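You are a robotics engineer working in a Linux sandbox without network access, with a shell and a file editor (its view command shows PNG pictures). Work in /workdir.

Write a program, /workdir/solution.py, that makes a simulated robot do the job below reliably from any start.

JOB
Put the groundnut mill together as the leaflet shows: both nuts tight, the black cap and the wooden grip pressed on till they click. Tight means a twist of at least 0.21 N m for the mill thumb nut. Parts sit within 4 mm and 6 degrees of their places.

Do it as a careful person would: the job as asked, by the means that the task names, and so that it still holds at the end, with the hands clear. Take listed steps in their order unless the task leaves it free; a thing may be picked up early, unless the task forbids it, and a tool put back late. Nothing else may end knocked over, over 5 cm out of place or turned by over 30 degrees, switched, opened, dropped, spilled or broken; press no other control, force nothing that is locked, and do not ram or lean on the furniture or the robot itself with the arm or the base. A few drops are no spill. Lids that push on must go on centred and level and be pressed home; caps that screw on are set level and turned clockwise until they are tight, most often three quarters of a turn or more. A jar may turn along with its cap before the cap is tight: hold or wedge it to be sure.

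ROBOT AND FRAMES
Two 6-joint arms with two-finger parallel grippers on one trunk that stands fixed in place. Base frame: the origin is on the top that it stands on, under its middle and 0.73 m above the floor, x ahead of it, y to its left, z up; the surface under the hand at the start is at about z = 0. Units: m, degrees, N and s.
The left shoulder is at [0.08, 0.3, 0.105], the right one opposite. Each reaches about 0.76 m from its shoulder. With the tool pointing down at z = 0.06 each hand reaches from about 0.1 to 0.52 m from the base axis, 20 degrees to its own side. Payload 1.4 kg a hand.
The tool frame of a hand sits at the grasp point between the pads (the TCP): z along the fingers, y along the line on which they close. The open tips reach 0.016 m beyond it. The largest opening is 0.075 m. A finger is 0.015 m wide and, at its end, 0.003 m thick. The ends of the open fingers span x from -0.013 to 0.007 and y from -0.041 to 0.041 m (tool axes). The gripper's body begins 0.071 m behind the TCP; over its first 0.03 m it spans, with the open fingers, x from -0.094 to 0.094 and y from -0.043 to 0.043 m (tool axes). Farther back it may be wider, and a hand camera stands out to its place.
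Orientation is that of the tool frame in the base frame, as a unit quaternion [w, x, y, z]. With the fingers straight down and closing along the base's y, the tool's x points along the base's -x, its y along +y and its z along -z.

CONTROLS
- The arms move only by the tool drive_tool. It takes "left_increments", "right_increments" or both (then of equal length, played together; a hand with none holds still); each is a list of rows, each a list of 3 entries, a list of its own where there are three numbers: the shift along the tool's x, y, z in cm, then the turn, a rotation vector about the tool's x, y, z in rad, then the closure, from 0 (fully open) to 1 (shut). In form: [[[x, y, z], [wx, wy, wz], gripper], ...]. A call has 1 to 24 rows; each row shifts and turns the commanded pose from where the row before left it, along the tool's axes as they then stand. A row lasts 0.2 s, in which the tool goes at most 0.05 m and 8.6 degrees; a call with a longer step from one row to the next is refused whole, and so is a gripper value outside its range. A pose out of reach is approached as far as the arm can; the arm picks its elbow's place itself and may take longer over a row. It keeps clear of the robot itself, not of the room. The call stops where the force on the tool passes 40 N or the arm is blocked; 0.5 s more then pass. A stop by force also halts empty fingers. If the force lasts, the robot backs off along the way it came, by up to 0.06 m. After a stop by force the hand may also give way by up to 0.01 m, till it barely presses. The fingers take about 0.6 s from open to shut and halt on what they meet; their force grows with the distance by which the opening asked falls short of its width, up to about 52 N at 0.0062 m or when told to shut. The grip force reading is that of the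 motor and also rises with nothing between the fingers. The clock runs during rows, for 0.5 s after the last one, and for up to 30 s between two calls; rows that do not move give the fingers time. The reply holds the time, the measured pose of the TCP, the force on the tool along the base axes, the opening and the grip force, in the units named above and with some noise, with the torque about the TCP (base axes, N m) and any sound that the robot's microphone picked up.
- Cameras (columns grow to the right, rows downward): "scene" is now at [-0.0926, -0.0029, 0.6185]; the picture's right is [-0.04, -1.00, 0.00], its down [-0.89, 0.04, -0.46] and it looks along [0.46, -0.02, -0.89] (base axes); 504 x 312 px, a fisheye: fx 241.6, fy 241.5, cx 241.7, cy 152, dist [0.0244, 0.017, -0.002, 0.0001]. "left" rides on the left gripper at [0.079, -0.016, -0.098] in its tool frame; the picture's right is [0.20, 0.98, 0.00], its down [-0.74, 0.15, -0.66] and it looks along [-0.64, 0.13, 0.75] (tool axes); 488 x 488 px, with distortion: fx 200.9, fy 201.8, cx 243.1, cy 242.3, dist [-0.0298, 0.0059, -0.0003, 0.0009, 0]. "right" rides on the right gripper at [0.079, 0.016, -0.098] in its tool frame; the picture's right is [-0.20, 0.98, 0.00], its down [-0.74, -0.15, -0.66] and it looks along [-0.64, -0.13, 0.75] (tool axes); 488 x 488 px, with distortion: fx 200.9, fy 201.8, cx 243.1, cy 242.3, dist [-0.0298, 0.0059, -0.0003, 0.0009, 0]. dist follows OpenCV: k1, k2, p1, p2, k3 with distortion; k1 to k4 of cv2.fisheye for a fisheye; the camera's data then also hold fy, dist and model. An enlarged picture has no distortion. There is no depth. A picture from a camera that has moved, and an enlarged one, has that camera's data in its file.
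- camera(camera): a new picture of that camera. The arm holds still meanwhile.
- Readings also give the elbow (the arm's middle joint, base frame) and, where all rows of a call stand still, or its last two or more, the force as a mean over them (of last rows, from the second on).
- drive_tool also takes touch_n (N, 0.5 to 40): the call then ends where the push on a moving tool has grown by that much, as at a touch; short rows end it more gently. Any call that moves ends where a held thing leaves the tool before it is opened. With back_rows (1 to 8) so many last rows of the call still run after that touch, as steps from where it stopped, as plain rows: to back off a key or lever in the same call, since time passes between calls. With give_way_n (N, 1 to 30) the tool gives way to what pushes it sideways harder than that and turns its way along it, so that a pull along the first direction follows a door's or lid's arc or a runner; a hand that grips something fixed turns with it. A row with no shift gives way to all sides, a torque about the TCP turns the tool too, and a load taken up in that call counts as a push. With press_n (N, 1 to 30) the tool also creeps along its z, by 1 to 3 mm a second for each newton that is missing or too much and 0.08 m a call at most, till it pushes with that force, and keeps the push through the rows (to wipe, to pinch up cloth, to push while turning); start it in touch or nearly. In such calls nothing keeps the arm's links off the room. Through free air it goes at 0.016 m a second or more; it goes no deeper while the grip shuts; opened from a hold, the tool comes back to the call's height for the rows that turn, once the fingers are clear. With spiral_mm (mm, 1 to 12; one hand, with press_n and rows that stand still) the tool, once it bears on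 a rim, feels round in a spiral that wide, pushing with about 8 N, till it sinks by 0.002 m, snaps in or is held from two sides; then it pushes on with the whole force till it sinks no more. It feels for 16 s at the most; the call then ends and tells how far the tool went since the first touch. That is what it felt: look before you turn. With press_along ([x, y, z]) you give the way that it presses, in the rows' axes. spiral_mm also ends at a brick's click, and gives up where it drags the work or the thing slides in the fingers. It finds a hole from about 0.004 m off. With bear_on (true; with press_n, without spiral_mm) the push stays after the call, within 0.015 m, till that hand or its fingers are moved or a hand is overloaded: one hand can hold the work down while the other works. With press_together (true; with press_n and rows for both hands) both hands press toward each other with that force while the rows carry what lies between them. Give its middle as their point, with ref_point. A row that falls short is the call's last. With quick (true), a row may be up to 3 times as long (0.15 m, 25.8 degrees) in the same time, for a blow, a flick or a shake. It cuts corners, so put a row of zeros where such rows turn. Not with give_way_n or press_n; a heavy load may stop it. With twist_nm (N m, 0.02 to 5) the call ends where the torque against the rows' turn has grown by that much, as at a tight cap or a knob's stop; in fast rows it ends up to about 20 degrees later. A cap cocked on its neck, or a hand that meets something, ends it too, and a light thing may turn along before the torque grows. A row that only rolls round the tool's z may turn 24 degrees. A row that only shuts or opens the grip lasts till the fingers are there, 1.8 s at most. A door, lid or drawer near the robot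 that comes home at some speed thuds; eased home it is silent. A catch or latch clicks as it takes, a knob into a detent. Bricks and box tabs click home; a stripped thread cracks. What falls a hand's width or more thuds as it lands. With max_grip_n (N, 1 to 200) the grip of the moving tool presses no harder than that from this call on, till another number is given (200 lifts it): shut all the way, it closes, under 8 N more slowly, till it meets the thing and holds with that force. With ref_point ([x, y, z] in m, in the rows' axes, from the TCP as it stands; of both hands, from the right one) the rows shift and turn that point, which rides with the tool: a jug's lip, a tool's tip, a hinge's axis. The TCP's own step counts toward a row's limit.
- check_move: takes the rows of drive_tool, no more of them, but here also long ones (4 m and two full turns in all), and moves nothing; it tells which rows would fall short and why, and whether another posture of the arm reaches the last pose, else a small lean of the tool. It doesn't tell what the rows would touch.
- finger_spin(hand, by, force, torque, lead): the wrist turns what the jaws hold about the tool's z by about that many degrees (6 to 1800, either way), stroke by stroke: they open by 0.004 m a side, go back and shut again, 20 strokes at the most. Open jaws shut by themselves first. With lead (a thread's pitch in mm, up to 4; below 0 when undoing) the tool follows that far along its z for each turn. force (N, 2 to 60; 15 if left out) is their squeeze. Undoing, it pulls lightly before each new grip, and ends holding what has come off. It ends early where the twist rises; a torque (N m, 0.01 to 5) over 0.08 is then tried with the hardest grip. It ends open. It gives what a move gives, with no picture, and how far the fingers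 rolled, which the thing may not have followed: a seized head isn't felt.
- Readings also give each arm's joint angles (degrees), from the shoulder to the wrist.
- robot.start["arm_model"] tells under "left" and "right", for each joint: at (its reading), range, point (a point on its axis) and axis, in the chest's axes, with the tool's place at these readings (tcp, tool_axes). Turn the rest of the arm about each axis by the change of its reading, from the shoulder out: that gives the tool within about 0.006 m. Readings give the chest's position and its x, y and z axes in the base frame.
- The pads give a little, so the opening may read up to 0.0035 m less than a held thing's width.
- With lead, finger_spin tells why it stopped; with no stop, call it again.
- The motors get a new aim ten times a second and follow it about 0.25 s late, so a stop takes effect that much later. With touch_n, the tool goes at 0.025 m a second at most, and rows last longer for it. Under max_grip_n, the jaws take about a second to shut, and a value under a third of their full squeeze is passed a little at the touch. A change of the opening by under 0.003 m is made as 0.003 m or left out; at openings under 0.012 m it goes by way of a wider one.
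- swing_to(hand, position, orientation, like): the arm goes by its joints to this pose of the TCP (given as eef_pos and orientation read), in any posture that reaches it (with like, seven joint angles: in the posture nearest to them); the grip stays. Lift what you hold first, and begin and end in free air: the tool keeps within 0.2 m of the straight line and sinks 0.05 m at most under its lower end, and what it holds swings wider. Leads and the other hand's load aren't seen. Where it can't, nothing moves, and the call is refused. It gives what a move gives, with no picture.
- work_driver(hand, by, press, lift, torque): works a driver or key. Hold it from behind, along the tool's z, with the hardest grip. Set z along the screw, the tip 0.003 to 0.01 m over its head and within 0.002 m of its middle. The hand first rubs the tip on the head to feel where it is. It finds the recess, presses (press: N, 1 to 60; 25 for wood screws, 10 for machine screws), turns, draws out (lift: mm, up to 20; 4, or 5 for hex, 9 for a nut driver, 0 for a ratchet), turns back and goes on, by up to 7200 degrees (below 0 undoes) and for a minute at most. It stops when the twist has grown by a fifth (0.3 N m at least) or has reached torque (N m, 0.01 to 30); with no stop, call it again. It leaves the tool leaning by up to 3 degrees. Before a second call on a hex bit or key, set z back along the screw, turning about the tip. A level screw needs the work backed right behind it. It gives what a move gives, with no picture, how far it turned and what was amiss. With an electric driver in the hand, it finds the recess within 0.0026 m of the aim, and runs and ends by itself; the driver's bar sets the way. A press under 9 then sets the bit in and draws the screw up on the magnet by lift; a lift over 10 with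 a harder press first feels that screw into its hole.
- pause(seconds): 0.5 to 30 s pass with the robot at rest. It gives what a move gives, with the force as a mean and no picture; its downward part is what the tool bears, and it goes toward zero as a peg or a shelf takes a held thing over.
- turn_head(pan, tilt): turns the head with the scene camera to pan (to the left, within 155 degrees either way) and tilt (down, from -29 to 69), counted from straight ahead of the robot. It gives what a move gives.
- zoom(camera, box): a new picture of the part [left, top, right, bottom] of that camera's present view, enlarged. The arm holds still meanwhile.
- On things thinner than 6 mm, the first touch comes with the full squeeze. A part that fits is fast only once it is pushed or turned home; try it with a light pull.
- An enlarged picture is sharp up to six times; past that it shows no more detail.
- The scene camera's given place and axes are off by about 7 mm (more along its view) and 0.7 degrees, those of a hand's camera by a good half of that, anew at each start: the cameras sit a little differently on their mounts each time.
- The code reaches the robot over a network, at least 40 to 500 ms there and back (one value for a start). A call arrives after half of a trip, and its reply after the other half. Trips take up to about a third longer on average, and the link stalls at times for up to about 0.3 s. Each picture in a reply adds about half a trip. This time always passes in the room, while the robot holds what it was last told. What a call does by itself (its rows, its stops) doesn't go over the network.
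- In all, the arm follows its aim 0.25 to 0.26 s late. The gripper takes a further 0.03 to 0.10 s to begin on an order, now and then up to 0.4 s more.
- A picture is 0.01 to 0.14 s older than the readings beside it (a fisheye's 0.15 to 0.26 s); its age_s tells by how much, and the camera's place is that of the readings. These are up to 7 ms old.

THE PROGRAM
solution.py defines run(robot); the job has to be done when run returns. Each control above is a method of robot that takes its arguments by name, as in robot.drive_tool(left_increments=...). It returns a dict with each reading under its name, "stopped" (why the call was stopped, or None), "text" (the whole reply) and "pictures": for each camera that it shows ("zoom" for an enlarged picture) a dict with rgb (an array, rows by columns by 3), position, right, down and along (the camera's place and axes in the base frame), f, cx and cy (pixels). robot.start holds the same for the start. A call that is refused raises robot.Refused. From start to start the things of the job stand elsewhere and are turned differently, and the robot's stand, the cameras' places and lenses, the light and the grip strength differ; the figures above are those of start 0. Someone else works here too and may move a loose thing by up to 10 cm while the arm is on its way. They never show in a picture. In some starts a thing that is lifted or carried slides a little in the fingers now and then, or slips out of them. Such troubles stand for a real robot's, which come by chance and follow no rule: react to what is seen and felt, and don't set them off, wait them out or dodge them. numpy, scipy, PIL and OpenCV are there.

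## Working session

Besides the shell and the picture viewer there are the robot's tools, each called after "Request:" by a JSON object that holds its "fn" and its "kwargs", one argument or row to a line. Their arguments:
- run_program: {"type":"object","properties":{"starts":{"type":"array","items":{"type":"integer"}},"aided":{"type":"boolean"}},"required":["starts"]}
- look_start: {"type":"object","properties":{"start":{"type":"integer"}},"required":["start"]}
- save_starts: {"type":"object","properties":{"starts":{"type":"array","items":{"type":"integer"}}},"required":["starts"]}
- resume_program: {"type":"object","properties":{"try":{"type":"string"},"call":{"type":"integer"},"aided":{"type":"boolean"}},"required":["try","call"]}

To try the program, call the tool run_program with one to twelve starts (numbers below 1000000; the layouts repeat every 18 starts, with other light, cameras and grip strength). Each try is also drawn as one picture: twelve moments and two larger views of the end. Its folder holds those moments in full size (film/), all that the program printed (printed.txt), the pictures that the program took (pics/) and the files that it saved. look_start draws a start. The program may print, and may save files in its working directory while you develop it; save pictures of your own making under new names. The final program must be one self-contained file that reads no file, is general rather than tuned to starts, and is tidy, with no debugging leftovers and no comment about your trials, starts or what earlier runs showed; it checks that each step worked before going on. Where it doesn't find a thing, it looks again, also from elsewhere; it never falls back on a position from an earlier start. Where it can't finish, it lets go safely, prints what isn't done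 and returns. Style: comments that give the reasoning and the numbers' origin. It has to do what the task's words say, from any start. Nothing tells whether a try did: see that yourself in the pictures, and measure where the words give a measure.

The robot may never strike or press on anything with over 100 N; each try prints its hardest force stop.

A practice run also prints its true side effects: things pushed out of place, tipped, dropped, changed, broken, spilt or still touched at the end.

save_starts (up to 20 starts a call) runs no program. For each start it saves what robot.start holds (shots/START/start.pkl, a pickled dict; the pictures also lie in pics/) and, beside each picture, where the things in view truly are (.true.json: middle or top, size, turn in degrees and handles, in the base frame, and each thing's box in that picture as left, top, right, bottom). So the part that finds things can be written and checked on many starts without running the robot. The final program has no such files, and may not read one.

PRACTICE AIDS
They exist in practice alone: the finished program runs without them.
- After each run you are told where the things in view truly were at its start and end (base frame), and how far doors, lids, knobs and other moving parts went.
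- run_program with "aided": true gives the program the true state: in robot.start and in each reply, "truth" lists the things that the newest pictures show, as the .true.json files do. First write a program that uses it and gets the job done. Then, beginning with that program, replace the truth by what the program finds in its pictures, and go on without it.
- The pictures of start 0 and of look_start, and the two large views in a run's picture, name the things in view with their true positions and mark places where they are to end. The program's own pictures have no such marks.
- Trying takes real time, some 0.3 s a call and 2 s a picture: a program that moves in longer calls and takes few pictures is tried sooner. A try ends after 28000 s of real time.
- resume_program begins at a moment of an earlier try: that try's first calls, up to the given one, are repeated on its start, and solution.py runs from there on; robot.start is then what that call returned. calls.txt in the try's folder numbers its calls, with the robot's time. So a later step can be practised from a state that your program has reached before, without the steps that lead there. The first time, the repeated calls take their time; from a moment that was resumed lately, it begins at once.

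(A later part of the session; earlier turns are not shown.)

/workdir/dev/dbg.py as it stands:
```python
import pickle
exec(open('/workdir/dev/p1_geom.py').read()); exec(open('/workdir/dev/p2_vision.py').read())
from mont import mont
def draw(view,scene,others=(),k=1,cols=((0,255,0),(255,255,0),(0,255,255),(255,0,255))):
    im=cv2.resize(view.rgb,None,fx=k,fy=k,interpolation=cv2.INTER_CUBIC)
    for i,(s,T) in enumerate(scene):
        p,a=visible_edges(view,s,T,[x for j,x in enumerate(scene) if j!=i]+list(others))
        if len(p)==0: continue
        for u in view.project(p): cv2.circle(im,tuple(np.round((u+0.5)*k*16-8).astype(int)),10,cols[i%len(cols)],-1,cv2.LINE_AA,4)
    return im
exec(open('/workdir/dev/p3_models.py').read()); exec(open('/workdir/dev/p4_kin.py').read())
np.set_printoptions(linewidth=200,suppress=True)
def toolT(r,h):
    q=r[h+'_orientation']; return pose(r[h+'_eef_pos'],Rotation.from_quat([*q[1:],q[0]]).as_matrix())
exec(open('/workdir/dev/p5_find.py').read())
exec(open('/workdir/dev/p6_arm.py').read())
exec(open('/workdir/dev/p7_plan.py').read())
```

View /tmp/m.png

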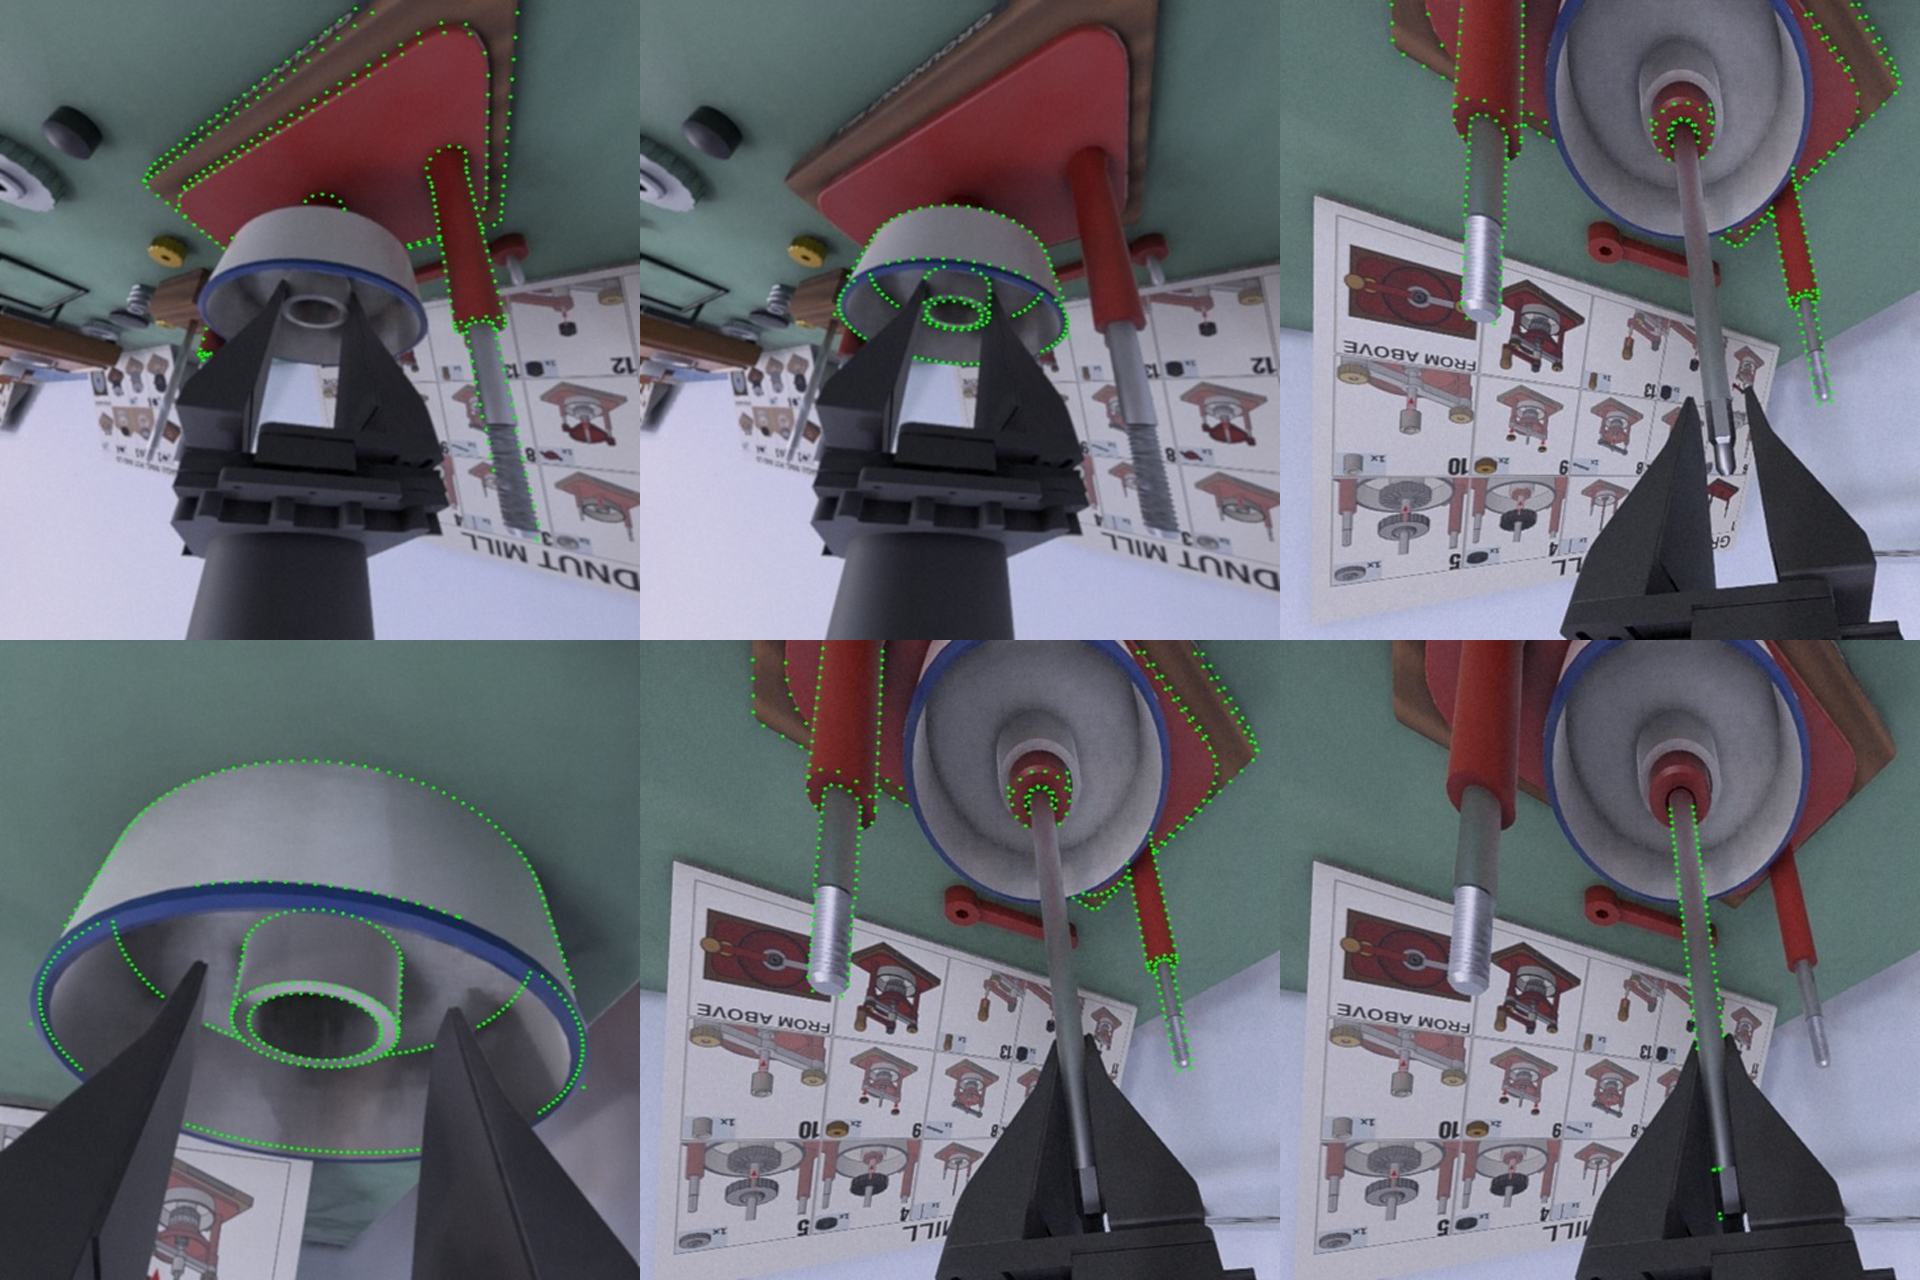

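```bash
cd /workdir/runs/013_start0; grep -v "see_hold" log.txt | sed 's/stops so far.*//' | cut -c1-150 | awk -F'[][]' '($2>=182 && $2<=226) || $2>230' | head -90; cat /workdir/dev/pfit.py
```

```text
[182] get_bearings stand sup 0.57 d [-0.12  3.6  -1.19] r [ 0.12 -0.7   0.27] sd [0.47 0.27 0.45] [0.1  0.14 0.15]
[182]   OBS upper burr origin-stand [  3.28  -3.58 234.67] lean [ 0.37 -0.58] yaw -39.8 mid [360.11  17.87 245.17] TRUE [358, 16, 247] yaw -19 tilt 0
[183] see_spindle spindle sup 0.38 d [-0.04 -0.05 -0.07] r [ 0.37  0.21 -0.11] sd [0.27 0.22 0.26] [0.11 0.15 0.73]
[184] get_bearings stand sup 0.57 d [ 0.23 -0.11  0.21] r [ 0.   -0.01  0.  ] sd [0.46 0.27 0.44] [0.09 0.14 0.15]
[184]   OBS upper burr origin-stand [  3.37  -3.65 234.46] lean [ 0.29 -0.5 ] yaw -39.8 mid [360.18  17.82 244.96] TRUE [358, 16, 247] yaw -18 tilt 0
[185]    drive l 3  [351.5  26.9 235.2] F [ 6 -6  3] M [ 0.09  0.07 -0.02] o 51.5  
[186]    drive l 2  [351.6  28.3 237.9] F [ 4 -5  0] M [ 0.06  0.07 -0.05] o 51.5  
[187]    drive l 2  [350.2  28.6 237.8] F [ 6 -6  3] M [ 0.08  0.06 -0.04] o 51.5  
[188]    drive l 2  [349.8  29.3 236.7] F [ 5 -6  4] M [ 0.09  0.09 -0.04] o 51.5  
[189]    drive l 2  [350.2  29.3 237.1] F [-2  1 -6] M [ 0.07  0.08 -0.05] o 51.5  
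[190]    drive l 2  [350.7  29.6 237. ] F [ 0  0 -4] M [ 0.11  0.02 -0.01] o 51.5  
[191] get_bearings stand sup 0.57 d [ 0.36 -0.16  0.67] r [-0.16 -0.11  0.08] sd [0.46 0.23 0.41] [0.09 0.14 0.15]
[191]   OBS upper burr origin-stand [  0.34   1.13 216.17] lean [-0.06  0.2 ] yaw -39.3 mid [357.09  22.73 226.67] TRUE [355, 21, 229] yaw -18 tilt 1
[192]    drive l 2  [351.2  28.9 238.8] F [ 0  0 -4] M [ 0.07  0.12 -0.04] o 51.5  
[193]    drive l 2  [351.2  28.8 238.8] F [ 0  0 -4] M [ 0.09  0.06 -0.05] o 51.5  
[194]    drive l 2  [351.4  28.5 238.3] F [-5  5 -7] M [ 0.05  0.05 -0.1 ] o 51.5  
[195]    drive l 2  [350.9  28.6 237.9] F [ 2 -2  2] M [ 0.08  0.04 -0.06] o 51.5  
[196] get_bearings stand sup 0.57 d [-0.68 -0.62 -0.43] r [ 0.07  0.06 -0.04] sd [0.47 0.23 0.42] [0.09 0.14 0.15]
[196]   OBS upper burr origin-stand [  1.5    0.67 217.09] lean [-0.38  0.48] yaw -39.3 mid [358.18  22.32 227.59] TRUE [356, 21, 230] yaw -18 tilt 1
[197]    drive l 2  [351.   27.2 239.1] F [-5  5 -9] M [ 0.02  0.01 -0.1 ] o 51.5  
[198]    drive l 2  [350.4  28.2 237.2] F [ 4 -3  2] M [ 0.1   0.06 -0.04] o 51.5  
[199]    drive l 2  [350.4  28.2 237.1] F [ 3 -2  2] M [ 0.09  0.05 -0.06] o 51.5  
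[200]    drive l 2  [350.1  28.  237.1] F [ 4 -3  2] M [ 0.09  0.09 -0.1 ] o 51.5  
[201]    drive l 2  [350.   27.8 237.2] F [-1  1 -5] M [ 0.05  0.05 -0.05] o 51.5  
[202]    drive l 2  [350.3  28.3 237.4] F [ 2 -1 -2] M [ 0.06  0.06 -0.11] o 51.5  
[203] get_bearings stand sup 0.57 d [-0.18 -0.14  0.34] r [-0.07 -0.06 -0.11] sd [0.46 0.23 0.41] [0.09 0.14 0.15]
[203]   OBS upper burr origin-stand [  1.16   0.69 216.58] lean [-0.21  0.52] yaw -39.1 mid [357.88  22.34 227.08] TRUE [356, 21, 229] yaw -18 tilt 1
[204]    drive l 2  [351.   27.4 240. ] F [-3  3 -8] M [ 0.02  0.   -0.06] o 51.5  
[205]    drive l 2  [348.5  29.6 237.4] F [-3  3 -4] M [-0.11  0.01  0.02] o 51.5  
[206]    drive l 2  [349.   29.1 236.9] F [-5  5 -8] M [-0.1   0.02  0.04] o 51.5  
[207]    drive l 2  [350.4  28.5 237.8] F [ 0 -1 -1] M [-0.04  0.02  0.04] o 51.5  
[208]    drive l 2  [350.7  27.7 237.7] F [-5  6 -9] M [-0.06 -0.01  0.02] o 51.5  
[209]    drive l 2  [350.4  27.5 237.9] F [-3  3 -7] M [-0.12 -0.01  0.03] o 51.5  
[210] get_bearings stand sup 0.57 d [-0.73 -0.62 -0.71] r [ 0.14  0.   -0.26] sd [0.43 0.23 0.39] [0.08 0.13 0.14]
[210]   OBS upper burr origin-stand [  1.45   0.79 217.55] lean [ 0.31 -0.35] yaw -39.5 mid [358.26  22.28 228.05] TRUE [356, 21, 230] yaw -18 tilt 0
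[211]    drive l 2  [350.   26.5 238.5] F [-4  5 -9] M [-0.08 -0.01  0.01] o 51.5  
[212]    drive l 2  [349.1  27.5 236.3] F [ 5 -3  3] M [-0.02  0.03  0.02] o 51.5  
[213]    drive l 2  [350.1  27.4 237.7] F [-4  4 -8] M [-0.05  0.    0.03] o 51.5  
[214]    drive l 2  [349.9  27.  238.1] F [-2  1 -3] M [-0.05 -0.01  0.02] o 51.5  
[215]    drive l 2  [349.4  27.2 237.2] F [ 3 -3  1] M [-0.03  0.03  0.02] o 51.5  
[216]    drive l 2  [349.6  27.4 237.1] F [ 0 -1 -2] M [-0.05  0.03  0.01] o 51.5  
[217] get_bearings stand sup 0.57 d [-0.01  0.02  0.57] r [-0.01 -0.04  0.06] sd [0.43 0.23 0.39] [0.08 0.13 0.14]
[217]   OBS upper burr origin-stand [  0.65   0.48 216.33] lean [ 0.32 -0.61] yaw -39.7 mid [357.46  21.93 226.83] TRUE [356, 20, 229] yaw -18 tilt 0
[218]    drive l 2  [351.1  26.9 238.5] F [-5  5 -9] M [-0.07  0.    0.02] o 51.5  
[219]    drive l 2  [350.7  26.8 238.7] F [ 1 -1 -2] M [-0.1   0.   -0.02] o 51.5  
[220]    drive l 2  [348.9  27.5 236. ] F [ 6 -4  3] M [-0.02  0.    0.02] o 51.5  
[221]    drive l 2  [349.7  26.5 239.1] F [-4  5 -9] M [-0.08  0.    0.03] o 51.5  
[222]    drive l 2  [349.9  28.3 237.2] F [ 3 -4  2] M [-0.05  0.02  0.06] o 51.5  
[223]    drive l 2  [349.5  27.3 237.2] F [-2  2 -6] M [-0.07  0.03  0.01] o 51.5  
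[224]    drive l 4  [348.3  27.6 230.4] F [-4  3 -5] M [-0.07  0.06 -0.03] o 51.5  
[225] get_bearings stand sup 0.57 d [-0.11 -0.44 -0.35] r [ 0.07 -0.01 -0.05] sd [0.39 0.19 0.35] [0.07 0.12 0.12]
[225]   OBS upper burr origin-stand [ -1.03   1.27 209.44] lean [ 1.39 -1.53] yaw -40.0 mid [355.98  22.55 219.93] TRUE [354, 21, 222] yaw -19 tilt 2
[225] entered -5.558201936029072
[226]    drive l 16 {'touch_n': 12} [349.2  25.2 154.5] F [ 5 -5  0] M [ 0.06  0.11 -0.03] o 51.5  
[231]    drive l 18  [300.6 296.  536. ] F [0 1 4] M [-0.03  0.1  -0.02] o 75.0  
[231] travel left q [ -1. 129.  74.  40.   0.   1.] t 2.4
[232]    drive r 23  [ 374.  -249.1   75.8] F [0 1 2] M [-0.11 -0.01 -0.1 ] o 42.0  
[232] travel right q [ -2.  90. 105.  57.  33. -54.] t 2.8
[233] sight worm sup 0.67 d [  5.6  -12.39  -4.71] r [-1.75 -1.58  0.01] sd [0.25 0.23 0.23] [0.25 0.27 2.96]
[234]    drive r 4  [ 385.5 -268.7   63.8] F [-5  2  0] M [-0.05  0.08 -0.08] o 42.0  
[235] sight worm sup 0.64 d [ 0.3  -1.69 -1.33] r [-2.32 -2.06  0.  ] sd [0.16 0.2  0.14] [0.21 0.2  2.93]
[236]    drive r 5 {'touch_n': 25} [ 386.5 -268.2   31.8] F [ 0 -1  2] M [0.02 0.06 0.03] o 42.0  
[237] sight worm sup 0.18 d [-0.13  2.6  -0.23] r [0.79 0.94 0.01] sd [0.18 0.24 0.08] [0.23 0.22 2.99]
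[237] Traceback (most recent call last):
    job.step(SEATS[i]); save(job, i + 1)
exec(open('/workdir/dev/dbg.py').read())
def alledges(solids,eye,steps):
    f=[]
    for s,st in zip(solids,steps): f+=s.edges(eye,st)
    return np.vstack([p for p,_ in f]),np.vstack([d for _,d in f])
def pfit(groups,build,D,keys,wins=(6,4,3,2,1.5,1.2,1.2,1.2),sig=3.0,spread=(0.02,0.1)):
    """groups: list of [views,T,others]"""
    D=dict(D); D0=dict(D); nk=len(keys); ng=len(groups); T0=[g[1].copy() for g in groups]
    for w in wins:
        rows=[]
        for gi,(views,T,others) in enumerate(groups):
            for v in views:
                bld=(lambda D:build(D,v.arg)) if hasattr(v,'arg') else build; solids=bld(D)
                eye=v.eye[:3,3]; le=carry(inverse(T),eye)
                steps=[4*length(s.hull().mean(0)-le)/v.focal[0] for s in solids]
                P,A=alledges(solids,le,steps); Pw=carry(T,P); Aw=A@T[:3,:3].T
                keep=v.inside(v.project(Pw),3)&(first_hit([(solids,T)]+others,eye,unit(Pw-eye))>np.linalg.norm(Pw-eye,axis=1)-0.7*MM)
                if hasattr(v,'arg'):
                    side=unit(np.cross(Aw,Pw-eye))*0.3*MM
                    keep&=np.isinf(first_hit([(solids,T)],eye,unit(Pw+side-eye)))|np.isinf(first_hit([(solids,T)],eye,unit(Pw-side-eye)))
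                    keep&=(P[:,2]>-0.05)&((P[:,2]>-0.03)|(P[:,0]>0))
                if keep.sum()<5: continue
                px,tg,nm=edge_normals(v,Pw[keep],Aw[keep]); S,O=edge_profiles(v,px,tg,nm,int(2*w+2))
                sl=np.stack([np.sum((v.project(Pw[keep]+1e-4*e)-px)*nm,1)/1e-4 for e in np.eye(3)],1)
                J=np.zeros((keep.sum(),nk+6*ng)); J[:,nk+6*gi:nk+6*gi+6]=np.hstack([sl,np.cross(Pw[keep]-T[:3,3],sl)])
                for ki,k in enumerate(keys):
                    for e in (1e-3,-1e-3):
                        P2,_=alledges(bld({**D,k:D[k]+e}),le,steps)
                        if len(P2)==len(P): J[:,ki]=np.sum(((P2-P)[keep]@T[:3,:3].T)/e*sl,1); break
                rows.append((J,S,O))
        st=np.diag(1/np.r_[[sig]*nk,([spread[0]]*3+[spread[1]]*3)*ng]**2)
        away=np.r_[[D[k]-D0[k] for k in keys],np.concatenate([np.r_[g[1][:3,3]-t[:3,3],turn_of(g[1]@inverse(t))] for g,t in zip(groups,T0)])]
        x=np.zeros(nk+6*ng)
        for _ in range(6):
            H=st.copy(); g=-st@(away+x); sup=[]
            for J,S,O in rows:
                m=O-(J@x)[:,None]; p=S*np.exp(-.5*(m/w)**2); t=p.sum(1)+.15
                H+=J.T@(J*(p.sum(1)/t/(4+w*w))[:,None]); g+=J.T@((p*m).sum(1)/t/(4+w*w)); sup.append(p.max(1).mean())
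            x+=np.linalg.solve(H,g)
        for ki,k in enumerate(keys): D[k]+=x[ki]
        for gi,g in enumerate(groups):
            d=x[nk+6*gi:nk+6*gi+6]; g[1]=shifted(turned_about(g[1],d[3:],g[1][:3,3]),d[:3])
    C=np.sqrt(np.diag(np.linalg.inv(H)))
    print(' '.join(f'{k}={D[k]:.2f}({C[i]:.2f})' for i,k in enumerate(keys)), 'support',np.round(sup,2))
    return D
```

```bash
cd /workdir/runs/013_start0; python -c "
import cv2, numpy as np
fs=['f0233_sight_worm.jpg','f0235_sight_worm.jpg','f0237_sight_worm.jpg','f0151_see_spindle_spindle.jpg','f0158_get_bearings_stand.jpg','f0162_see_hold_lowerburr.jpg']
ims=[cv2.resize(cv2.imread(f),(560,560),interpolation=cv2.INTER_CUBIC) for f in fs]
cv2.imwrite('/tmp/m.png',np.vstack([np.hstack(ims[:3]),np.hstack(ims[3:])]))
"
```

```text
(no output)
```

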